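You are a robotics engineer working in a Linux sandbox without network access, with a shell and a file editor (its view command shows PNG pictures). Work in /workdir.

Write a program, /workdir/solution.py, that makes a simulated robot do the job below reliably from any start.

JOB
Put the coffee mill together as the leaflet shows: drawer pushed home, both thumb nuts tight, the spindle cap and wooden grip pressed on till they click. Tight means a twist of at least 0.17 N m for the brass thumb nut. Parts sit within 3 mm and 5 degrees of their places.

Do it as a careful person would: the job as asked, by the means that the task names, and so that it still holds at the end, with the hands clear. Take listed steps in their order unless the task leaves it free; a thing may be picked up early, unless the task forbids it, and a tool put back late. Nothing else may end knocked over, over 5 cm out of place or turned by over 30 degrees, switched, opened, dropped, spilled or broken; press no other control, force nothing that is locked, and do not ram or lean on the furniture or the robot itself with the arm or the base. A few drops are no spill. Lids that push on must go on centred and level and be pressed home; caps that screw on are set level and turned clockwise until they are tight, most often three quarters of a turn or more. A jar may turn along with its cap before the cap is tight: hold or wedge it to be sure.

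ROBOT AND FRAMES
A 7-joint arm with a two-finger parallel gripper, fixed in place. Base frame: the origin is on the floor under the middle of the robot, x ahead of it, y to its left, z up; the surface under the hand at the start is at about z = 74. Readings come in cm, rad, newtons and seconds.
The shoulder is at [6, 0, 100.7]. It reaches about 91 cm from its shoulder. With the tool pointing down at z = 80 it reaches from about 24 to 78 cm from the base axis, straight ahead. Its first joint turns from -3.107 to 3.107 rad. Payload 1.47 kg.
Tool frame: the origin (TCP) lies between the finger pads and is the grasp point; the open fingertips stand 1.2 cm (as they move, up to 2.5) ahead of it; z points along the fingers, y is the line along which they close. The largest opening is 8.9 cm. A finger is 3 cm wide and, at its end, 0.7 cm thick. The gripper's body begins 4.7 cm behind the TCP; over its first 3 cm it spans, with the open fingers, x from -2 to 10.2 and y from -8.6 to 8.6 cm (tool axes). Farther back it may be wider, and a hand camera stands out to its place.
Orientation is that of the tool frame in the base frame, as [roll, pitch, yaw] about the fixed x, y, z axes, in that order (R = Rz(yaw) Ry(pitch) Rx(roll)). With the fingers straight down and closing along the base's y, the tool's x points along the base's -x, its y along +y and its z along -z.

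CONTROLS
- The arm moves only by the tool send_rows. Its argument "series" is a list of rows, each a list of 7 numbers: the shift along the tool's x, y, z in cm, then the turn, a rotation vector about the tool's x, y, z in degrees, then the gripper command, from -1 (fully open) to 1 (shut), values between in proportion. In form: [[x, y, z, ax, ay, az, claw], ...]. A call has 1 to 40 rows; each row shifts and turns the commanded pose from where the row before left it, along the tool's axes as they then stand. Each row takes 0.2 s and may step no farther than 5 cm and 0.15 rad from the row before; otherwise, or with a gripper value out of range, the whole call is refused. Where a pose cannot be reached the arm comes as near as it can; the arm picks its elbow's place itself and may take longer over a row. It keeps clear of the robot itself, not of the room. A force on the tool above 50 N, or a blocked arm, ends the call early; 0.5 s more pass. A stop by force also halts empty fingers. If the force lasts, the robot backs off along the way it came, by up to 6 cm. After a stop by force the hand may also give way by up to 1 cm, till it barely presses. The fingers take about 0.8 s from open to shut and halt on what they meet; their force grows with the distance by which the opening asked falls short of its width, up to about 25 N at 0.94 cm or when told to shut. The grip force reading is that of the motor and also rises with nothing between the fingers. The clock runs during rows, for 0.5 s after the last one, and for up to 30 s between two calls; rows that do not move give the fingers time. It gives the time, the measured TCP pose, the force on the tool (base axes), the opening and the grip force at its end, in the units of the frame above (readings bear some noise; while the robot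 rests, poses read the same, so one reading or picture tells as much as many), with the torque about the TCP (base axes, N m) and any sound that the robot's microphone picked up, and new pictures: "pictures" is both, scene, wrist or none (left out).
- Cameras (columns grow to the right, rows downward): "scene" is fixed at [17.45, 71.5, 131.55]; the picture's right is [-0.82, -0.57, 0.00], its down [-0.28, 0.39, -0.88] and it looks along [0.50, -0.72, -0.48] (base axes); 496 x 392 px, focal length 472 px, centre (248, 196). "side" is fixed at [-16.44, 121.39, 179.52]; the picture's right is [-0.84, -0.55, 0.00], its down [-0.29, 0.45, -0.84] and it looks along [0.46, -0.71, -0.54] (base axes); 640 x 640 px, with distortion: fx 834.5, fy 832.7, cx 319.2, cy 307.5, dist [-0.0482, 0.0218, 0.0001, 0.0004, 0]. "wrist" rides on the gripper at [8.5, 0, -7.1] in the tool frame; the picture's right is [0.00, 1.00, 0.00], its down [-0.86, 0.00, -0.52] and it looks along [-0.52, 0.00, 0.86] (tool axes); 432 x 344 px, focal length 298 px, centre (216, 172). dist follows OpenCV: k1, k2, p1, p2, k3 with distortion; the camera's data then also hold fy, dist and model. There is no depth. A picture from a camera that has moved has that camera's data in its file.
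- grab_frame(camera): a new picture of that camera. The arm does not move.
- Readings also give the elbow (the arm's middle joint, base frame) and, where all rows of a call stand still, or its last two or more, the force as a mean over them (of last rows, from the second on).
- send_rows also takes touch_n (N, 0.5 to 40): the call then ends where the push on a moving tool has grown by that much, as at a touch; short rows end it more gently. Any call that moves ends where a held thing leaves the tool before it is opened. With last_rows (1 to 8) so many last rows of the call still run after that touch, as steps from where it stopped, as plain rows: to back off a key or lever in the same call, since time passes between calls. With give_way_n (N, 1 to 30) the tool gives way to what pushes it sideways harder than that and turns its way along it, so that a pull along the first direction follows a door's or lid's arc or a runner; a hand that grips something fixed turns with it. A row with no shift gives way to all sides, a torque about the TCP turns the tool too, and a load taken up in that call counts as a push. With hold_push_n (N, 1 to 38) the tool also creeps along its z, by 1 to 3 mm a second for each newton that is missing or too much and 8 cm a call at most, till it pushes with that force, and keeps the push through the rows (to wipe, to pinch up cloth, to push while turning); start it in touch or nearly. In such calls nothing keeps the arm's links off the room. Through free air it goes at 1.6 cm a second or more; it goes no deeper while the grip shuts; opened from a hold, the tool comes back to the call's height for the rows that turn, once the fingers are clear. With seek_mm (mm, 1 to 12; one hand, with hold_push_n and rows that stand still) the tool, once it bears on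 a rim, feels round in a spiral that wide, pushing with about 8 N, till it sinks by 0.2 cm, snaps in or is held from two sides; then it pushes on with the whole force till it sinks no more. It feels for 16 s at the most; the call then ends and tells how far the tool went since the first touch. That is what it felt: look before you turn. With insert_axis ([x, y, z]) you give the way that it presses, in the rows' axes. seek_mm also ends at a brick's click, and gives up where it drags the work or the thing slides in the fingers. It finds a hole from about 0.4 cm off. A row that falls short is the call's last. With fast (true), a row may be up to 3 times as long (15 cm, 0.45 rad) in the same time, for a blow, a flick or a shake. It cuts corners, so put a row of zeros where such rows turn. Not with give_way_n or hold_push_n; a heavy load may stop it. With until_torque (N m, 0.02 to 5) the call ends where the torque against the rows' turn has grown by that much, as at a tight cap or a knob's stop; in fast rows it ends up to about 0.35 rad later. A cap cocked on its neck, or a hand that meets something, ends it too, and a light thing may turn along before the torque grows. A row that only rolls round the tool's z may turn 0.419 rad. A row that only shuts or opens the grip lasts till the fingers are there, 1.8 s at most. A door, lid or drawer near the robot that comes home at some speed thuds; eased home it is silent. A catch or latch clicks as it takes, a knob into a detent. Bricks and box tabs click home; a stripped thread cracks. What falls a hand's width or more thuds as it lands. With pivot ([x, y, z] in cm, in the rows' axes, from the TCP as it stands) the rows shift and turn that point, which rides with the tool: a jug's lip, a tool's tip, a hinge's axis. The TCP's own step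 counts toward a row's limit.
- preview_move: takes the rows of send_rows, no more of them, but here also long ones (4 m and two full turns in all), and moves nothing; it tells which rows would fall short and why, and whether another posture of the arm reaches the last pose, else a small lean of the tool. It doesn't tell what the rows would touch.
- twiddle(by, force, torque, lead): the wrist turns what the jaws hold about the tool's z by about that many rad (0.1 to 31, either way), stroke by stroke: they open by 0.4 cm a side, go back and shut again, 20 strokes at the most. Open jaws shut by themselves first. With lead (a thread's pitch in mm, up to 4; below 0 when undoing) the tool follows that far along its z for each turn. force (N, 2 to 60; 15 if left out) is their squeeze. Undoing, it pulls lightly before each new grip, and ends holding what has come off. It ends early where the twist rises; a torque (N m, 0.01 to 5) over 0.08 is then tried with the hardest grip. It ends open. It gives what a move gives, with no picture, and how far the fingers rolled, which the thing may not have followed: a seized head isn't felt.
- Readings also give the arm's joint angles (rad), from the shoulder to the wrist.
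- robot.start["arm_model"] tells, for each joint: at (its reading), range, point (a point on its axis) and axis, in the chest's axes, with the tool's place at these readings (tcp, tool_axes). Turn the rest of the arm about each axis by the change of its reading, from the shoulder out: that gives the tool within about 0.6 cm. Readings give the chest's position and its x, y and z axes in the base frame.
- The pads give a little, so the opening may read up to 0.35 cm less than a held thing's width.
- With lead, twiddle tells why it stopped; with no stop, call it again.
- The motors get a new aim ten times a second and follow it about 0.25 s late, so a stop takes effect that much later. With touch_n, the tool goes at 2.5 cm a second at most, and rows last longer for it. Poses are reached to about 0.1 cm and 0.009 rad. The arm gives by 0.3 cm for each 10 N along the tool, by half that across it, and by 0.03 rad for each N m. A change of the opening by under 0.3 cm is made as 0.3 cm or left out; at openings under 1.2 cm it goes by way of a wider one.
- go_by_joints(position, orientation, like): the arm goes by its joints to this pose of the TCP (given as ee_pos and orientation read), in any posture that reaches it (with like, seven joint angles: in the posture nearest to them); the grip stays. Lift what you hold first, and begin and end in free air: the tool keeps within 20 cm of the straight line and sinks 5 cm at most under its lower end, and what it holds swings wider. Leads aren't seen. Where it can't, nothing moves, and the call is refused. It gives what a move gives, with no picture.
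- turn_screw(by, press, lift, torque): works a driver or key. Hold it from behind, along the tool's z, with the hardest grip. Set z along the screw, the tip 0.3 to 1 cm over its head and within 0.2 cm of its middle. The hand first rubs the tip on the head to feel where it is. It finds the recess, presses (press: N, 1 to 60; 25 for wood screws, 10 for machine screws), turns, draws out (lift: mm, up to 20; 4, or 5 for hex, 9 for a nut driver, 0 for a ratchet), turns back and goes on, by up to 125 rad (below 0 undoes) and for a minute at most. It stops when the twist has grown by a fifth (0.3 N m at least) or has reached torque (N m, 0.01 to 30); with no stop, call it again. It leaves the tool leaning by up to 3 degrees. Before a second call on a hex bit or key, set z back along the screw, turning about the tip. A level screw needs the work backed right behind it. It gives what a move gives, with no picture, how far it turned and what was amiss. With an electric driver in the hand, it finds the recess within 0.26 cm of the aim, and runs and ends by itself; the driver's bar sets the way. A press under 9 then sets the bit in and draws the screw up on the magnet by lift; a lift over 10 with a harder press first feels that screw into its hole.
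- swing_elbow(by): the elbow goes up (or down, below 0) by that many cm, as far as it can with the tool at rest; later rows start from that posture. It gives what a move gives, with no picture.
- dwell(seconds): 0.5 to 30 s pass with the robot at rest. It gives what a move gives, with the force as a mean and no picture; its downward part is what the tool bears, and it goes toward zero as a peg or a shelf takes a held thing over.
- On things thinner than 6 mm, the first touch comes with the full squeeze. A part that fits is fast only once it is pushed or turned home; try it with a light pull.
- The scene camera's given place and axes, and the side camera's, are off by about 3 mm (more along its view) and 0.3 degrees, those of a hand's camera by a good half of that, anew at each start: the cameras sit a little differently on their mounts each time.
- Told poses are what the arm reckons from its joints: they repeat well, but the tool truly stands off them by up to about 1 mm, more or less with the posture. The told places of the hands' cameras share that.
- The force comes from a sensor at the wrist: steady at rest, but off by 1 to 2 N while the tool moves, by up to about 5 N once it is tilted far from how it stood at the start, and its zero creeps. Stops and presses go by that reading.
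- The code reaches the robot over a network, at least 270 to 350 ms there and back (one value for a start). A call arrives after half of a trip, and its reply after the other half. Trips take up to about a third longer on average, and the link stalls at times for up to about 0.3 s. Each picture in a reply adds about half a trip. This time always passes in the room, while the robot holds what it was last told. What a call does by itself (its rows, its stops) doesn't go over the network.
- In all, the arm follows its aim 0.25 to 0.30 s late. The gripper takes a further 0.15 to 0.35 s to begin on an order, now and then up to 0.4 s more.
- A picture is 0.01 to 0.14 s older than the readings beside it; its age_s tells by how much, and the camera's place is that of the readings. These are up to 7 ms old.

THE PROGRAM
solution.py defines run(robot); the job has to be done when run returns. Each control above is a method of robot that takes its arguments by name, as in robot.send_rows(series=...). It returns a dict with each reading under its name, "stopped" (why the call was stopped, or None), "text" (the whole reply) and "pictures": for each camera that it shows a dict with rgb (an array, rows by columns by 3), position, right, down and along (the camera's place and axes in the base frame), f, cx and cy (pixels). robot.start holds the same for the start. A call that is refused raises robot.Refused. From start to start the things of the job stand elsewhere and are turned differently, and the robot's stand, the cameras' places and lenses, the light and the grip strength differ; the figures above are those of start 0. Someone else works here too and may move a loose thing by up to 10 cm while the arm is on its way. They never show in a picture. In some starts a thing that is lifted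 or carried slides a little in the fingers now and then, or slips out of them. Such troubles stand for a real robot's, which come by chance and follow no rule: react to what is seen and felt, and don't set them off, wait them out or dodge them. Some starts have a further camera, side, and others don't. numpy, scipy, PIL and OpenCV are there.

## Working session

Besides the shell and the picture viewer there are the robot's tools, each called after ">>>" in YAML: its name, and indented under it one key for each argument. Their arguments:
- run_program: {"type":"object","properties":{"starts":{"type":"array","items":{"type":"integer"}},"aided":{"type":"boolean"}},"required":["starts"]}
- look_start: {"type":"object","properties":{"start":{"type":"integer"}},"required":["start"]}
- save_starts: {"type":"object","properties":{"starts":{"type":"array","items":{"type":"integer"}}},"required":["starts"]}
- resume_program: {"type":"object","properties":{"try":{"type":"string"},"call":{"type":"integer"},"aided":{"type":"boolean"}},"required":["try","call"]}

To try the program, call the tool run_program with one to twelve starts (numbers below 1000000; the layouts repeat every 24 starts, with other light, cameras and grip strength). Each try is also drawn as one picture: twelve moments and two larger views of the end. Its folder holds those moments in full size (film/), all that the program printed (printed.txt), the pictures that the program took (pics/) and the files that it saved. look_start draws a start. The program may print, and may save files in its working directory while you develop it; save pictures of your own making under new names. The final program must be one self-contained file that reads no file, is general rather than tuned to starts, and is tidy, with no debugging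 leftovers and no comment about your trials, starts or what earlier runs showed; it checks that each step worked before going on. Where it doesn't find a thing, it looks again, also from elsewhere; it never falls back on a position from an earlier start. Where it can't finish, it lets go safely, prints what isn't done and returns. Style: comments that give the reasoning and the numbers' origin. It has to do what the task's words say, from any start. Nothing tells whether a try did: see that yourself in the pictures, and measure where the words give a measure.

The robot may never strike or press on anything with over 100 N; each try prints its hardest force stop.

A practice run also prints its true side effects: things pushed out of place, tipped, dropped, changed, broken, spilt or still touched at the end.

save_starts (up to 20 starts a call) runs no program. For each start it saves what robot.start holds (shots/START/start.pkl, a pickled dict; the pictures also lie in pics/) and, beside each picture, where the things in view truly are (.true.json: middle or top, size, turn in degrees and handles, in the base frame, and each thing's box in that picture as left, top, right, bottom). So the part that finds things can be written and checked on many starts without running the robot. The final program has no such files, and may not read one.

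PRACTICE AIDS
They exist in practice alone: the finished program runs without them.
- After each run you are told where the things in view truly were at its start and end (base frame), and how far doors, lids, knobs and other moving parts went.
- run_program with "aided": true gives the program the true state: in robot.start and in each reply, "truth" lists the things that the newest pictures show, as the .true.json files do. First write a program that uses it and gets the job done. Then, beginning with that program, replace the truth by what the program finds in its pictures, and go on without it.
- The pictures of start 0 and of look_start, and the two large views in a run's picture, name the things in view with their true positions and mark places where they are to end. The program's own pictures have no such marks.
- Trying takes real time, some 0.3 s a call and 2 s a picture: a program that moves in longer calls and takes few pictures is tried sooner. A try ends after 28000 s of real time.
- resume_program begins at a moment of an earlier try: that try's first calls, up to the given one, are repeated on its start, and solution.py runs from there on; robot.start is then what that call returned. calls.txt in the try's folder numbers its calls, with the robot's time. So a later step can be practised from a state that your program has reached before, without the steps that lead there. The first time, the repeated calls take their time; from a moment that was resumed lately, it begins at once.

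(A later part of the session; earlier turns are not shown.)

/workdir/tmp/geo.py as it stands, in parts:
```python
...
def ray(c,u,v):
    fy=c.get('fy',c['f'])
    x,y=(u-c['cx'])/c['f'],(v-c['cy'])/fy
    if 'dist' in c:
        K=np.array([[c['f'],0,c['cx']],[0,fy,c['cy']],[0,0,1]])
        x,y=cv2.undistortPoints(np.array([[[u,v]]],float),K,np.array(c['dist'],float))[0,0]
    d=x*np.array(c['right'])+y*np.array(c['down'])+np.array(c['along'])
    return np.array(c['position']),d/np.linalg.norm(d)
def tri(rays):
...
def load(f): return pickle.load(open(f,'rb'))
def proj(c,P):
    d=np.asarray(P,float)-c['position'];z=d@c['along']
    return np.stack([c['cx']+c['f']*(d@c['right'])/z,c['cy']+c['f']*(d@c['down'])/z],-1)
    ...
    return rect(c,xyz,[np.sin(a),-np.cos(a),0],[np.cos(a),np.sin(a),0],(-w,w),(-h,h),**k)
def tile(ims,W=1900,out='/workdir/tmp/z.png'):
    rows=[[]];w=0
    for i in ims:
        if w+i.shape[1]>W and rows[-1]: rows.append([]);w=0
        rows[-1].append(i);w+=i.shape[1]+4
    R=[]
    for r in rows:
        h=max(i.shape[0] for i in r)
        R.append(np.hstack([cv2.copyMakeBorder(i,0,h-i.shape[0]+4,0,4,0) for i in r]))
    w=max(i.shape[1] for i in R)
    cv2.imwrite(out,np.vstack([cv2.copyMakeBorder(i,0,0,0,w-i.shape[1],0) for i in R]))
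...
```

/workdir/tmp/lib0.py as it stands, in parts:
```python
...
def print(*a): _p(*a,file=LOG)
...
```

>>> run_program:
  starts: [108,109,110,111,112,113,114,115,116,117,118,119]
  aided: true

```text
start 108: the program ran to its end; ended at 86 s after 63 calls; force stops 0; side effects: none; picture: runs/030_start108/film.png
truly, at the start (base frame, cm): coffee mill middle [58.6, -15.0, 81.9], turned -77.0 degrees; ring burr middle [81.5, 11.5, 75.3], turned -7.0 degrees; mill spindle middle [69.5, 0.5, 81.4], turned -90.0 degrees; coil spring middle [71.4, 11.0, 75.8], turned -165.0 degrees; spring collar middle [63.0, 4.5, 75.8], turned -90.0 degrees; bean hopper middle [78.3, 27.6, 76.1], turned 23.0 degrees; brass pillar middle [68.4, 16.1, 77.1], turned -50.0 degrees; hopper lid middle [73.8, -32.3, 75.9], turned 90.0 degrees; brass pillar middle [63.6, 27.8, 76.3], turned -13.0 degrees; hopper lid middle [67.3, -36.2, 75.9], turned -90.0 degrees; iron bridge middle [51.0, 11.0, 76.0], turned -90.0 degrees; bearing bush middle [59.4, 12.4, 75.5], turned 16.0 degrees; setting wheel middle [56.5, 3.0, 75.8], turned -90.0 degrees; fibre washer middle [52.0, -34.0, 75.7], turned -90.0 degrees; crank handle middle [59.5, -36.9, 76.4], turned 129.0 degrees; mill drawer middle [60.7, -50.9, 77.2], turned 4.0 degrees
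truly, at the end (base frame, cm): coffee mill middle [58.6, -15.0, 81.9], turned -77.0 degrees; ring burr middle [81.5, 11.5, 75.3], turned -7.0 degrees; mill spindle middle [69.5, 0.5, 81.4], turned -90.0 degrees; coil spring middle [71.4, 11.0, 75.8], turned -165.0 degrees; spring collar middle [63.0, 4.5, 75.8], turned -90.0 degrees; bean hopper middle [78.3, 27.6, 76.1], turned 23.0 degrees; brass pillar middle [68.4, 16.1, 77.1], turned -50.0 degrees; hopper lid middle [73.8, -32.3, 75.9], turned 90.0 degrees; brass pillar middle [63.6, 27.8, 76.3], turned -13.0 degrees; hopper lid middle [67.3, -36.2, 75.9], turned -90.0 degrees; iron bridge middle [51.0, 11.0, 76.0], turned -90.0 degrees; bearing bush middle [59.4, 12.4, 75.5], turned 16.0 degrees; setting wheel middle [56.5, 3.0, 75.8], turned -90.0 degrees; fibre washer middle [52.0, -34.0, 75.7], turned -90.0 degrees; crank handle middle [59.5, -36.9, 76.4], turned 129.0 degrees; mill drawer middle [60.7, -50.9, 77.2], turned 4.0 degrees

start 109: the program ran to its end; ended at 78 s after 63 calls; force stops 0; side effects: none; picture: runs/030_start109/film.png
truly, at the start (base frame, cm): coffee mill middle [68.6, -6.4, 81.9], turned -93.0 degrees; ring burr middle [73.3, 16.7, 76.1], turned 145.0 degrees; mill spindle middle [69.5, 10.5, 81.4], turned -90.0 degrees; coil spring middle [61.9, 26.2, 75.8], turned 46.0 degrees; spring collar middle [63.0, 14.5, 75.8], turned -90.0 degrees; bean hopper middle [72.3, 27.8, 76.9], turned -90.0 degrees; brass pillar middle [70.6, 38.7, 76.3], turned 28.0 degrees; hopper lid middle [75.1, -26.2, 75.9], turned -90.0 degrees; brass pillar middle [73.3, 6.6, 76.3], turned 100.0 degrees; hopper lid middle [67.3, -26.2, 75.9], turned -90.0 degrees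; iron bridge middle [51.0, 21.0, 76.0], turned -90.0 degrees; bearing bush middle [57.0, 20.0, 75.5], turned -90.0 degrees; setting wheel middle [56.5, 13.0, 75.8], turned -90.0 degrees; fibre washer middle [52.0, -24.0, 75.7], turned -90.0 degrees; crank handle middle [58.5, -26.0, 76.4], turned -90.0 degrees; mill drawer middle [70.7, -39.4, 77.2], turned 85.0 degrees
truly, at the end (base frame, cm): coffee mill middle [68.6, -6.4, 81.9], turned -93.0 degrees; ring burr middle [73.3, 16.7, 76.1], turned 145.0 degrees; mill spindle middle [69.5, 10.5, 81.4], turned -90.0 degrees; coil spring middle [61.9, 26.2, 75.8], turned 46.0 degrees; spring collar middle [63.0, 14.5, 75.8], turned -90.0 degrees; bean hopper middle [72.3, 27.8, 76.9], turned -90.0 degrees; brass pillar middle [70.6, 38.7, 76.3], turned 28.0 degrees; hopper lid middle [75.1, -26.2, 75.9], turned -90.0 degrees; brass pillar middle [73.3, 6.6, 76.3], turned 100.0 degrees; hopper lid middle [67.3, -26.2, 75.9], turned -90.0 degrees; iron bridge middle [51.0, 21.0, 76.0], turned -90.0 degrees; bearing bush middle [57.0, 20.0, 75.5], turned -90.0 degrees; setting wheel middle [56.5, 13.0, 75.8], turned -90.0 degrees; fibre washer middle [52.0, -24.0, 75.7], turned -90.0 degrees; crank handle middle [58.5, -26.0, 76.4], turned -90.0 degrees; mill drawer middle [70.7, -39.4, 77.2], turned 85.0 degrees

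start 110: the program ran to its end; ended at 78 s after 63 calls; force stops 0; side effects: none; picture: runs/030_start110/film.png
truly, at the start (base frame, cm): coffee mill middle [63.3, -15.0, 81.9], turned 176.0 degrees; ring burr middle [73.1, 9.0, 76.1], turned 149.0 degrees; mill spindle middle [69.5, 0.5, 81.4], turned -90.0 degrees; coil spring middle [82.0, 6.7, 75.0], turned -165.0 degrees; spring collar middle [63.0, 4.5, 75.8], turned -90.0 degrees; bean hopper middle [77.0, 25.1, 76.7], turned -151.0 degrees; brass pillar middle [65.7, 11.3, 77.1], turned -56.0 degrees; hopper lid middle [75.1, -36.2, 75.9], turned -90.0 degrees; brass pillar middle [73.1, 2.1, 77.1], turned 25.0 degrees; hopper lid middle [67.3, -36.2, 75.9], turned -90.0 degrees; iron bridge middle [51.0, 11.0, 76.0], turned -90.0 degrees; bearing bush middle [52.4, 30.0, 74.7], turned 175.0 degrees; setting wheel middle [56.5, 3.0, 75.8], turned -90.0 degrees; fibre washer middle [52.0, -34.0, 75.7], turned -90.0 degrees; crank handle middle [58.8, -33.8, 76.4], turned -104.0 degrees; mill drawer middle [68.3, -58.2, 77.0], turned 13.0 degrees
truly, at the end (base frame, cm): coffee mill middle [63.3, -15.0, 81.9], turned 176.0 degrees; ring burr middle [73.1, 9.0, 76.1], turned 149.0 degrees; mill spindle middle [69.5, 0.5, 81.4], turned -90.0 degrees; coil spring middle [82.0, 6.7, 75.0], turned -165.0 degrees; spring collar middle [63.0, 4.5, 75.8], turned -90.0 degrees; bean hopper middle [77.0, 25.1, 76.7], turned -151.0 degrees; brass pillar middle [65.7, 11.3, 77.1], turned -56.0 degrees; hopper lid middle [75.1, -36.2, 75.9], turned -90.0 degrees; brass pillar middle [73.1, 2.1, 77.1], turned 25.0 degrees; hopper lid middle [67.3, -36.2, 75.9], turned -90.0 degrees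; iron bridge middle [51.0, 11.0, 76.0], turned -90.0 degrees; bearing bush middle [52.4, 30.0, 74.7], turned 175.0 degrees; setting wheel middle [56.5, 3.0, 75.8], turned -90.0 degrees; fibre washer middle [52.0, -34.0, 75.7], turned -90.0 degrees; crank handle middle [58.8, -33.8, 76.4], turned -104.0 degrees; mill drawer middle [68.3, -58.2, 77.0], turned 13.0 degrees

start 111: the program ran to its end; ended at 79 s after 63 calls; force stops 0; side effects: none; picture: runs/030_start111/film.png
truly, at the start (base frame, cm): coffee mill middle [70.1, 3.0, 81.9], turned -98.0 degrees; ring burr middle [84.7, 26.7, 75.9], turned -130.0 degrees; mill spindle middle [74.5, 20.5, 81.4], turned -90.0 degrees; coil spring middle [73.3, 31.7, 75.8], turned 71.0 degrees; spring collar middle [68.0, 24.5, 75.8], turned -90.0 degrees; bean hopper middle [78.9, 43.0, 76.9], turned -153.0 degrees; brass pillar middle [73.9, 15.1, 76.3], turned -161.0 degrees; hopper lid middle [80.1, -16.2, 75.9], turned -90.0 degrees; brass pillar middle [73.0, 25.8, 77.1], turned 161.0 degrees; hopper lid middle [72.3, -16.2, 75.9], turned -90.0 degrees; iron bridge middle [56.0, 31.0, 76.0], turned -90.0 degrees; bearing bush middle [53.4, 42.4, 75.5], turned 43.0 degrees; setting wheel middle [61.5, 23.0, 75.8], turned -90.0 degrees; fibre washer middle [57.0, -14.0, 75.7], turned -90.0 degrees; crank handle middle [63.5, -16.0, 76.4], turned -90.0 degrees; mill drawer middle [68.4, -35.9, 77.2], turned -111.0 degrees
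truly, at the end (base frame, cm): coffee mill middle [70.1, 3.0, 81.9], turned -98.0 degrees; ring burr middle [84.7, 26.7, 75.9], turned -130.0 degrees; mill spindle middle [74.5, 20.5, 81.4], turned -90.0 degrees; coil spring middle [73.3, 31.7, 75.8], turned 71.0 degrees; spring collar middle [68.0, 24.5, 75.8], turned -90.0 degrees; bean hopper middle [78.9, 43.0, 76.9], turned -153.0 degrees; brass pillar middle [73.9, 15.1, 76.3], turned -161.0 degrees; hopper lid middle [80.1, -16.2, 75.9], turned -90.0 degrees; brass pillar middle [73.0, 25.8, 77.1], turned 161.0 degrees; hopper lid middle [72.3, -16.2, 75.9], turned -90.0 degrees; iron bridge middle [56.0, 31.0, 76.0], turned -90.0 degrees; bearing bush middle [53.4, 42.4, 75.5], turned 43.0 degrees; setting wheel middle [61.5, 23.0, 75.8], turned -90.0 degrees; fibre washer middle [57.0, -14.0, 75.7], turned -90.0 degrees; crank handle middle [63.5, -16.0, 76.4], turned -90.0 degrees; mill drawer middle [68.4, -35.9, 77.2], turned -111.0 degrees

start 112: the program ran to its end; ended at 84 s after 63 calls; force stops 0; side effects: none; picture: runs/030_start112/film.png
truly, at the start (base frame, cm): coffee mill middle [67.5, 4.0, 81.9], turned -90.0 degrees; ring burr middle [80.1, 34.0, 75.8], turned -5.0 degrees; mill spindle middle [69.5, 20.5, 81.4], turned -90.0 degrees; coil spring middle [69.7, 14.9, 75.0], turned -176.0 degrees; spring collar middle [63.0, 24.5, 75.8], turned -90.0 degrees; bean hopper middle [70.4, 37.7, 76.9], turned 90.0 degrees; brass pillar middle [66.2, 51.0, 76.3], turned -14.0 degrees; hopper lid middle [75.1, -16.2, 75.9], turned -90.0 degrees; brass pillar middle [71.1, 47.4, 76.3], turned 87.0 degrees; hopper lid middle [67.3, -16.2, 75.9], turned -90.0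 degrees; iron bridge middle [51.0, 31.0, 76.0], turned -90.0 degrees; bearing bush middle [48.2, 49.5, 74.7], turned 179.0 degrees; setting wheel middle [56.5, 23.0, 75.8], turned -90.0 degrees; fibre washer middle [52.0, -14.0, 75.7], turned -90.0 degrees; crank handle middle [59.4, -13.0, 76.4], turned -54.0 degrees; mill drawer middle [66.2, -33.6, 77.2], turned -41.0 degrees
truly, at the end (base frame, cm): coffee mill middle [67.5, 4.0, 81.9], turned -90.0 degrees; ring burr middle [80.1, 34.0, 75.8], turned -5.0 degrees; mill spindle middle [69.5, 20.5, 81.4], turned -90.0 degrees; coil spring middle [69.7, 14.9, 75.0], turned -176.0 degrees; spring collar middle [63.0, 24.5, 75.8], turned -90.0 degrees; bean hopper middle [70.4, 37.7, 76.9], turned 90.0 degrees; brass pillar middle [66.2, 51.0, 76.3], turned -14.0 degrees; hopper lid middle [75.1, -16.2, 75.9], turned -90.0 degrees; brass pillar middle [71.1, 47.4, 76.3], turned 87.0 degrees; hopper lid middle [67.3, -16.2, 75.9], turned -90.0 degrees; iron bridge middle [51.0, 31.0, 76.0], turned -90.0 degrees; bearing bush middle [48.2, 49.5, 74.7], turned 179.0 degrees; setting wheel middle [56.5, 23.0, 75.8], turned -90.0 degrees; fibre washer middle [52.0, -14.0, 75.7], turned -90.0 degrees; crank handle middle [59.4, -13.0, 76.4], turned -54.0 degrees; mill drawer middle [66.2, -33.6, 77.2], turned -41.0 degrees

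start 113: the program ran to its end; ended at 80 s after 63 calls; force stops 0; side effects: none; picture: runs/030_start113/film.png
truly, at the start (base frame, cm): coffee mill middle [67.3, -17.4, 81.9], turned 89.0 degrees; ring burr middle [68.6, 8.1, 76.1], turned 71.0 degrees; mill spindle middle [69.5, 0.5, 81.4], turned -90.0 degrees; coil spring middle [65.1, -3.5, 75.0], turned -156.0 degrees; spring collar middle [63.0, 4.5, 75.8], turned -90.0 degrees; bean hopper middle [78.2, 20.8, 76.9], turned 114.0 degrees; brass pillar middle [61.7, 17.2, 77.1], turned 164.0 degrees; hopper lid middle [75.1, -36.2, 75.9], turned -90.0 degrees; brass pillar middle [65.3, 29.7, 76.3], turned 25.0 degrees; hopper lid middle [67.3, -36.2, 75.9], turned -90.0 degrees; iron bridge middle [51.0, 11.0, 76.0], turned -90.0 degrees; bearing bush middle [54.1, 28.8, 74.7], turned -151.0 degrees; setting wheel middle [56.5, 3.0, 75.8], turned -90.0 degrees; fibre washer middle [52.0, -34.0, 75.7], turned -90.0 degrees; crank handle middle [61.8, -33.9, 76.4], turned 95.0 degrees; mill drawer middle [68.6, -52.9, 77.2], turned 96.0 degrees
truly, at the end (base frame, cm): coffee mill middle [67.3, -17.4, 81.9], turned 89.0 degrees; ring burr middle [68.6, 8.1, 76.1], turned 71.0 degrees; mill spindle middle [69.5, 0.5, 81.4], turned -90.0 degrees; coil spring middle [65.1, -3.5, 75.0], turned -156.0 degrees; spring collar middle [63.0, 4.5, 75.8], turned -90.0 degrees; bean hopper middle [78.2, 20.8, 76.9], turned 114.0 degrees; brass pillar middle [61.7, 17.2, 77.1], turned 164.0 degrees; hopper lid middle [75.1, -36.2, 75.9], turned -90.0 degrees; brass pillar middle [65.3, 29.7, 76.3], turned 25.0 degrees; hopper lid middle [67.3, -36.2, 75.9], turned -90.0 degrees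; iron bridge middle [51.0, 11.0, 76.0], turned -90.0 degrees; bearing bush middle [54.1, 28.8, 74.7], turned -151.0 degrees; setting wheel middle [56.5, 3.0, 75.8], turned -90.0 degrees; fibre washer middle [52.0, -34.0, 75.7], turned -90.0 degrees; crank handle middle [61.8, -33.9, 76.4], turned 95.0 degrees; mill drawer middle [68.6, -52.9, 77.2], turned 96.0 degrees

start 114: the program ran to its end; ended at 85 s after 63 calls; force stops 0; side effects: none; picture: runs/030_start114/film.png
truly, at the start (base frame, cm): coffee mill middle [64.9, -15.0, 81.9], turned -159.0 degrees; ring burr middle [75.9, 7.7, 76.1], turned -163.0 degrees; mill spindle middle [69.5, 0.5, 81.4], turned -90.0 degrees; coil spring middle [62.6, -0.5, 75.8], turned -107.0 degrees; spring collar middle [63.0, 4.5, 75.8], turned -90.0 degrees; bean hopper middle [76.5, 22.7, 76.9], turned 48.0 degrees; brass pillar middle [65.2, 33.4, 76.3], turned 110.0 degrees; hopper lid middle [75.1, -36.2, 75.9], turned -90.0 degrees; brass pillar middle [64.4, 28.4, 76.3], turned -99.0 degrees; hopper lid middle [67.3, -36.2, 75.9], turned -90.0 degrees; iron bridge middle [51.0, 11.0, 76.0], turned -90.0 degrees; bearing bush middle [56.3, 30.8, 74.7], turned 162.0 degrees; setting wheel middle [56.5, 3.0, 75.8], turned -90.0 degrees; fibre washer middle [52.0, -34.0, 75.7], turned -90.0 degrees; crank handle middle [59.9, -36.0, 76.4], turned -99.0 degrees; mill drawer middle [70.5, -50.2, 77.2], turned -90.0 degrees
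truly, at the end (base frame, cm): coffee mill middle [64.9, -15.0, 81.9], turned -159.0 degrees; ring burr middle [75.9, 7.7, 76.1], turned -163.0 degrees; mill spindle middle [69.5, 0.5, 81.4], turned -90.0 degrees; coil spring middle [62.6, -0.5, 75.8], turned -107.0 degrees; spring collar middle [63.0, 4.5, 75.8], turned -90.0 degrees; bean hopper middle [76.5, 22.7, 76.9], turned 48.0 degrees; brass pillar middle [65.2, 33.4, 76.3], turned 110.0 degrees; hopper lid middle [75.1, -36.2, 75.9], turned -90.0 degrees; brass pillar middle [64.4, 28.4, 76.3], turned -99.0 degrees; hopper lid middle [67.3, -36.2, 75.9], turned -90.0 degrees; iron bridge middle [51.0, 11.0, 76.0], turned -90.0 degrees; bearing bush middle [56.3, 30.8, 74.7], turned 162.0 degrees; setting wheel middle [56.5, 3.0, 75.8], turned -90.0 degrees; fibre washer middle [52.0, -34.0, 75.7], turned -90.0 degrees; crank handle middle [59.9, -36.0, 76.4], turned -99.0 degrees; mill drawer middle [70.5, -50.2, 77.2], turned -90.0 degrees

start 115: the program ran to its end; ended at 87 s after 63 calls; force stops 0; side effects: none; picture: runs/030_start115/film.png
truly, at the start (base frame, cm): coffee mill middle [59.6, 4.1, 81.9], turned -93.0 degrees; ring burr middle [75.9, 14.1, 75.3], turned 127.0 degrees; mill spindle middle [69.5, 20.5, 81.4], turned -90.0 degrees; coil spring middle [62.3, 43.0, 75.8], turned 91.0 degrees; spring collar middle [63.0, 24.5, 75.8], turned -90.0 degrees; bean hopper middle [72.9, 42.4, 76.9], turned -80.0 degrees; brass pillar middle [66.6, 16.3, 76.3], turned 89.0 degrees; hopper lid middle [75.1, -16.2, 75.9], turned -90.0 degrees; brass pillar middle [62.3, 50.8, 76.3], turned 74.0 degrees; hopper lid middle [64.4, -13.2, 75.9], turned -82.0 degrees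; iron bridge middle [51.0, 31.0, 76.0], turned -90.0 degrees; bearing bush middle [49.2, 42.6, 75.5], turned -78.0 degrees; setting wheel middle [56.5, 23.0, 75.8], turned -90.0 degrees; fibre washer middle [52.0, -14.0, 75.7], turned -90.0 degrees; crank handle middle [58.5, -16.0, 76.4], turned -90.0 degrees; mill drawer middle [69.8, -31.9, 77.2], turned -81.0 degrees
truly, at the end (base frame, cm): coffee mill middle [59.6, 4.1, 81.9], turned -93.0 degrees; ring burr middle [75.9, 14.1, 75.3], turned 127.0 degrees; mill spindle middle [69.5, 20.5, 81.4], turned -90.0 degrees; coil spring middle [62.3, 43.0, 75.8], turned 91.0 degrees; spring collar middle [63.0, 24.5, 75.8], turned -90.0 degrees; bean hopper middle [72.9, 42.4, 76.9], turned -80.0 degrees; brass pillar middle [66.6, 16.3, 76.3], turned 89.0 degrees; hopper lid middle [75.1, -16.2, 75.9], turned -90.0 degrees; brass pillar middle [62.3, 50.8, 76.3], turned 74.0 degrees; hopper lid middle [64.4, -13.2, 75.9], turned -82.0 degrees; iron bridge middle [51.0, 31.0, 76.0], turned -90.0 degrees; bearing bush middle [49.2, 42.6, 75.5], turned -78.0 degrees; setting wheel middle [56.5, 23.0, 75.8], turned -90.0 degrees; fibre washer middle [52.0, -14.0, 75.7], turned -90.0 degrees; crank handle middle [58.5, -16.0, 76.4], turned -90.0 degrees; mill drawer middle [69.8, -31.9, 77.2], turned -81.0 degrees

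start 116: the program ran to its end; ended at 78 s after 63 calls; force stops 0; side effects: none; picture: runs/030_start116/film.png
truly, at the start (base frame, cm): coffee mill middle [65.4, 6.4, 81.9], turned -12.0 degrees; ring burr middle [77.5, 27.1, 76.1], turned 1.0 degrees; mill spindle middle [69.5, 20.5, 81.4], turned -90.0 degrees; coil spring middle [69.0, 35.2, 75.8], turned 68.0 degrees; spring collar middle [63.0, 24.5, 75.8], turned -90.0 degrees; bean hopper middle [77.3, 46.2, 76.6], turned 55.0 degrees; brass pillar middle [64.7, 44.3, 77.1], turned 27.0 degrees; hopper lid middle [74.3, -17.3, 75.9], turned -91.0 degrees; brass pillar middle [80.8, 32.6, 76.3], turned 123.0 degrees; hopper lid middle [66.5, -17.1, 75.9], turned -91.0 degrees; iron bridge middle [51.0, 31.0, 76.0], turned -90.0 degrees; bearing bush middle [53.8, 43.8, 75.5], turned 110.0 degrees; setting wheel middle [56.5, 23.0, 75.8], turned -90.0 degrees; fibre washer middle [51.2, -14.6, 75.7], turned -91.0 degrees; crank handle middle [58.4, -10.7, 76.1], turned 97.0 degrees; mill drawer middle [69.3, -31.2, 77.2], turned -91.0 degrees
truly, at the end (base frame, cm): coffee mill middle [65.4, 6.4, 81.9], turned -12.0 degrees; ring burr middle [77.5, 27.1, 76.1], turned 1.0 degrees; mill spindle middle [69.5, 20.5, 81.4], turned -90.0 degrees; coil spring middle [69.0, 35.2, 75.8], turned 68.0 degrees; spring collar middle [63.0, 24.5, 75.8], turned -90.0 degrees; bean hopper middle [77.3, 46.2, 76.6], turned 55.0 degrees; brass pillar middle [64.7, 44.3, 77.1], turned 27.0 degrees; hopper lid middle [74.3, -17.3, 75.9], turned -91.0 degrees; brass pillar middle [80.8, 32.6, 76.3], turned 123.0 degrees; hopper lid middle [66.5, -17.1, 75.9], turned -91.0 degrees; iron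 bridge middle [51.0, 31.0, 76.0], turned -90.0 degrees; bearing bush middle [53.8, 43.8, 75.5], turned 110.0 degrees; setting wheel middle [56.5, 23.0, 75.8], turned -90.0 degrees; fibre washer middle [51.2, -14.6, 75.7], turned -91.0 degrees; crank handle middle [58.4, -10.7, 76.1], turned 97.0 degrees; mill drawer middle [69.3, -31.2, 77.2], turned -91.0 degrees

start 117: the program ran to its end; ended at 76 s after 63 calls; force stops 0; side effects: none; picture: runs/030_start117/film.png
truly, at the start (base frame, cm): coffee mill middle [68.2, -4.2, 81.9], turned -88.0 degrees; ring burr middle [67.6, 43.5, 75.3], turned 142.0 degrees; mill spindle middle [69.5, 10.5, 81.4], turned -90.0 degrees; coil spring middle [69.2, 17.6, 75.8], turned -163.0 degrees; spring collar middle [63.0, 14.5, 75.8], turned -90.0 degrees; bean hopper middle [81.0, 32.4, 76.5], turned -87.0 degrees; brass pillar middle [77.0, 19.4, 77.1], turned -103.0 degrees; hopper lid middle [75.1, -26.2, 75.9], turned -90.0 degrees; brass pillar middle [74.2, 8.6, 77.1], turned 91.0 degrees; hopper lid middle [67.3, -26.2, 75.9], turned -90.0 degrees; iron bridge middle [51.0, 21.0, 76.0], turned -90.0 degrees; bearing bush middle [56.0, 31.6, 75.5], turned -93.0 degrees; setting wheel middle [56.5, 13.0, 75.8], turned -90.0 degrees; fibre washer middle [52.0, -24.0, 75.7], turned -90.0 degrees; crank handle middle [58.5, -26.0, 76.4], turned -90.0 degrees; mill drawer middle [70.0, -45.2, 77.2], turned -21.0 degrees
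truly, at the end (base frame, cm): coffee mill middle [68.2, -4.2, 81.9], turned -88.0 degrees; ring burr middle [67.6, 43.5, 75.3], turned 142.0 degrees; mill spindle middle [69.5, 10.5, 81.4], turned -90.0 degrees; coil spring middle [69.2, 17.6, 75.8], turned -163.0 degrees; spring collar middle [63.0, 14.5, 75.8], turned -90.0 degrees; bean hopper middle [81.0, 32.4, 76.5], turned -87.0 degrees; brass pillar middle [77.0, 19.4, 77.1], turned -103.0 degrees; hopper lid middle [75.1, -26.2, 75.9], turned -90.0 degrees; brass pillar middle [74.2, 8.6, 77.1], turned 91.0 degrees; hopper lid middle [67.3, -26.2, 75.9], turned -90.0 degrees; iron bridge middle [51.0, 21.0, 76.0], turned -90.0 degrees; bearing bush middle [56.0, 31.6, 75.5], turned -93.0 degrees; setting wheel middle [56.5, 13.0, 75.8], turned -90.0 degrees; fibre washer middle [52.0, -24.0, 75.7], turned -90.0 degrees; crank handle middle [58.5, -26.0, 76.4], turned -90.0 degrees; mill drawer middle [70.0, -45.2, 77.2], turned -21.0 degrees

start 118: the program ran to its end; ended at 88 s after 63 calls; force stops 0; side effects: none; picture: runs/030_start118/film.png
truly, at the start (base frame, cm): coffee mill middle [67.7, -6.2, 81.9], turned -92.0 degrees; ring burr middle [75.9, 10.8, 76.1], turned 129.0 degrees; mill spindle middle [69.5, 10.5, 81.4], turned -90.0 degrees; coil spring middle [65.5, 41.3, 75.0], turned -163.0 degrees; spring collar middle [63.0, 14.5, 75.8], turned -90.0 degrees; bean hopper middle [77.2, 29.1, 76.9], turned -135.0 degrees; brass pillar middle [66.0, 29.5, 77.1], turned 125.0 degrees; hopper lid middle [75.1, -26.2, 75.9], turned -90.0 degrees; brass pillar middle [68.5, 17.0, 77.1], turned -147.0 degrees; hopper lid middle [66.2, -27.3, 75.9], turned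 -129.0 degrees; iron bridge middle [51.0, 21.0, 76.0], turned -90.0 degrees; bearing bush middle [47.6, 35.4, 74.8], turned 98.0 degrees; setting wheel middle [56.5, 13.0, 75.8], turned -90.0 degrees; fibre washer middle [52.0, -24.0, 75.7], turned -90.0 degrees; crank handle middle [58.5, -26.0, 76.4], turned -90.0 degrees; mill drawer middle [61.9, -49.4, 77.0], turned -124.0 degrees
truly, at the end (base frame, cm): coffee mill middle [67.7, -6.2, 81.9], turned -92.0 degrees; ring burr middle [75.9, 10.8, 76.1], turned 129.0 degrees; mill spindle middle [69.5, 10.5, 81.4], turned -90.0 degrees; coil spring middle [65.5, 41.3, 75.0], turned -163.0 degrees; spring collar middle [63.0, 14.5, 75.8], turned -90.0 degrees; bean hopper middle [77.2, 29.1, 76.9], turned -135.0 degrees; brass pillar middle [66.0, 29.5, 77.1], turned 125.0 degrees; hopper lid middle [75.1, -26.2, 75.9], turned -90.0 degrees; brass pillar middle [68.5, 17.0, 77.1], turned -147.0 degrees; hopper lid middle [66.2, -27.3, 75.9], turned -129.0 degrees; iron bridge middle [51.0, 21.0, 76.0], turned -90.0 degrees; bearing bush middle [47.6, 35.4, 74.8], turned 98.0 degrees; setting wheel middle [56.5, 13.0, 75.8], turned -90.0 degrees; fibre washer middle [52.0, -24.0, 75.7], turned -90.0 degrees; crank handle middle [58.5, -26.0, 76.4], turned -90.0 degrees; mill drawer middle [61.9, -49.4, 77.0], turned -124.0 degrees

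start 119: the program ran to its end; ended at 83 s after 63 calls; force stops 0; side effects: none; picture: runs/030_start119/film.png
truly, at the start (base frame, cm): coffee mill middle [65.2, 4.0, 81.9], turned 16.0 degrees; ring burr middle [75.4, 18.8, 76.1], turned 132.0 degrees; mill spindle middle [69.5, 20.5, 81.4], turned -90.0 degrees; coil spring middle [70.5, 29.4, 75.8], turned 166.0 degrees; spring collar middle [63.0, 24.5, 75.8], turned -90.0 degrees; bean hopper middle [71.3, 46.3, 76.6], turned 72.0 degrees; brass pillar middle [81.3, 34.3, 76.3], turned -136.0 degrees; hopper lid middle [73.7, -15.1, 75.9], turned -87.0 degrees; brass pillar middle [69.0, 24.5, 77.1], turned 131.0 degrees; hopper lid middle [64.0, -13.5, 75.9], turned -111.0 degrees; iron bridge middle [51.0, 31.0, 76.0], turned -90.0 degrees; bearing bush middle [59.9, 31.7, 75.5], turned 154.0 degrees; setting wheel middle [56.5, 23.0, 75.8], turned -90.0 degrees; fibre washer middle [50.5, -14.2, 75.7], turned -87.0 degrees; crank handle middle [56.4, -18.2, 76.4], turned -90.0 degrees; mill drawer middle [65.6, -36.3, 77.2], turned 96.0 degrees
truly, at the end (base frame, cm): coffee mill middle [65.2, 4.0, 81.9], turned 16.0 degrees; ring burr middle [75.4, 18.8, 76.1], turned 132.0 degrees; mill spindle middle [69.5, 20.5, 81.4], turned -90.0 degrees; coil spring middle [70.5, 29.4, 75.8], turned 166.0 degrees; spring collar middle [63.0, 24.5, 75.8], turned -90.0 degrees; bean hopper middle [71.3, 46.3, 76.6], turned 72.0 degrees; brass pillar middle [81.3, 34.3, 76.3], turned -136.0 degrees; hopper lid middle [73.7, -15.1, 75.9], turned -87.0 degrees; brass pillar middle [69.0, 24.5, 77.1], turned 131.0 degrees; hopper lid middle [64.0, -13.5, 75.9], turned -111.0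 degrees; iron bridge middle [51.0, 31.0, 76.0], turned -90.0 degrees; bearing bush middle [59.9, 31.7, 75.5], turned 154.0 degrees; setting wheel middle [56.5, 23.0, 75.8], turned -90.0 degrees; fibre washer middle [50.5, -14.2, 75.7], turned -87.0 degrees; crank handle middle [56.4, -18.2, 76.4], turned -90.0 degrees; mill drawer middle [65.6, -36.3, 77.2], turned 96.0 degrees
```

```bash
cd /workdir
cat > dev/data.py <<'EOF'
import pickle,glob,cv2,numpy as np,sys
sys.path.insert(0,'/workdir/tmp')
np.set_printoptions(precision=2,suppress=True,linewidth=170)
def dataset(l):
    d=pickle.load(open(glob.glob(f'/workdir/runs/0[23][90]_start{96+l}/data.pkl')[0],'rb'))
    for v in d['views']: v['rgb']=cv2.imdecode(v['png'],1)
    return d
EOF
cat > tmp/a.py <<'EOF'
import sys; sys.path.insert(0,'/workdir/dev')
from data import *
from geo import *
ims=[]
for l in range(24):
    d=dataset(l); s=4.4
    xs=np.arange(104,34,-1/s); ys=np.arange(68,-74,-1/s)
    P=np.stack(np.broadcast_arrays(xs[:,None],ys[None],75.),-1)
    best=np.full(P.shape[:2],9e9); out=np.zeros((*P.shape[:2],3),np.uint8)
    for v in d['views'][:18]:
        q=proj(v,P).astype(np.float32); ok=(q[...,0]>0)&(q[...,0]<431)&(q[...,1]>0)&(q[...,1]<343)&((q[...,1]<215)|(abs(q[...,0]-216)<90))
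        dd=np.where(ok,np.linalg.norm(P-v['position'],axis=-1),9e9); m=dd<best; best[m]=dd[m]
        out[m]=cv2.remap(v['rgb'],q[...,0],q[...,1],1)[m]
    out=out[...,::-1].copy(); cv2.putText(out,str(l),(5,20),0,.7,(0,0,255),2); ims.append(out)
    print(l,[(t['name'].split()[-1],t['centre'],t['tilt']) for t in d['truth'] if any(k in t['name'] for k in('nut','cap','grip','board','leaf'))],set(t['name'] for t in d['truth'] if not any(k in t['name'] for k in 'mill burr spring hopper pillar bridge bush wheel washer handle nut cap grip'.split())))
tile(ims[:12],1900,'tmp/z.png');tile(ims[12:],1900,'tmp/z2.png')
EOF
python3 tmp/a.py
```

```text
0 [] set()
1 [] set()
2 [] set()
3 [] set()
4 [] set()
5 [] set()
6 [] set()
7 [] set()
8 [] set()
9 [] set()
10 [('nut', [53.8, 39.7, 74.7], 0)] set()
11 [] set()
12 [] set()
13 [] set()
14 [] set()
15 [] set()
16 [] set()
17 [] set()
18 [] set()
19 [] set()
20 [] set()
21 [] set()
22 [] set()
23 [] set()
```

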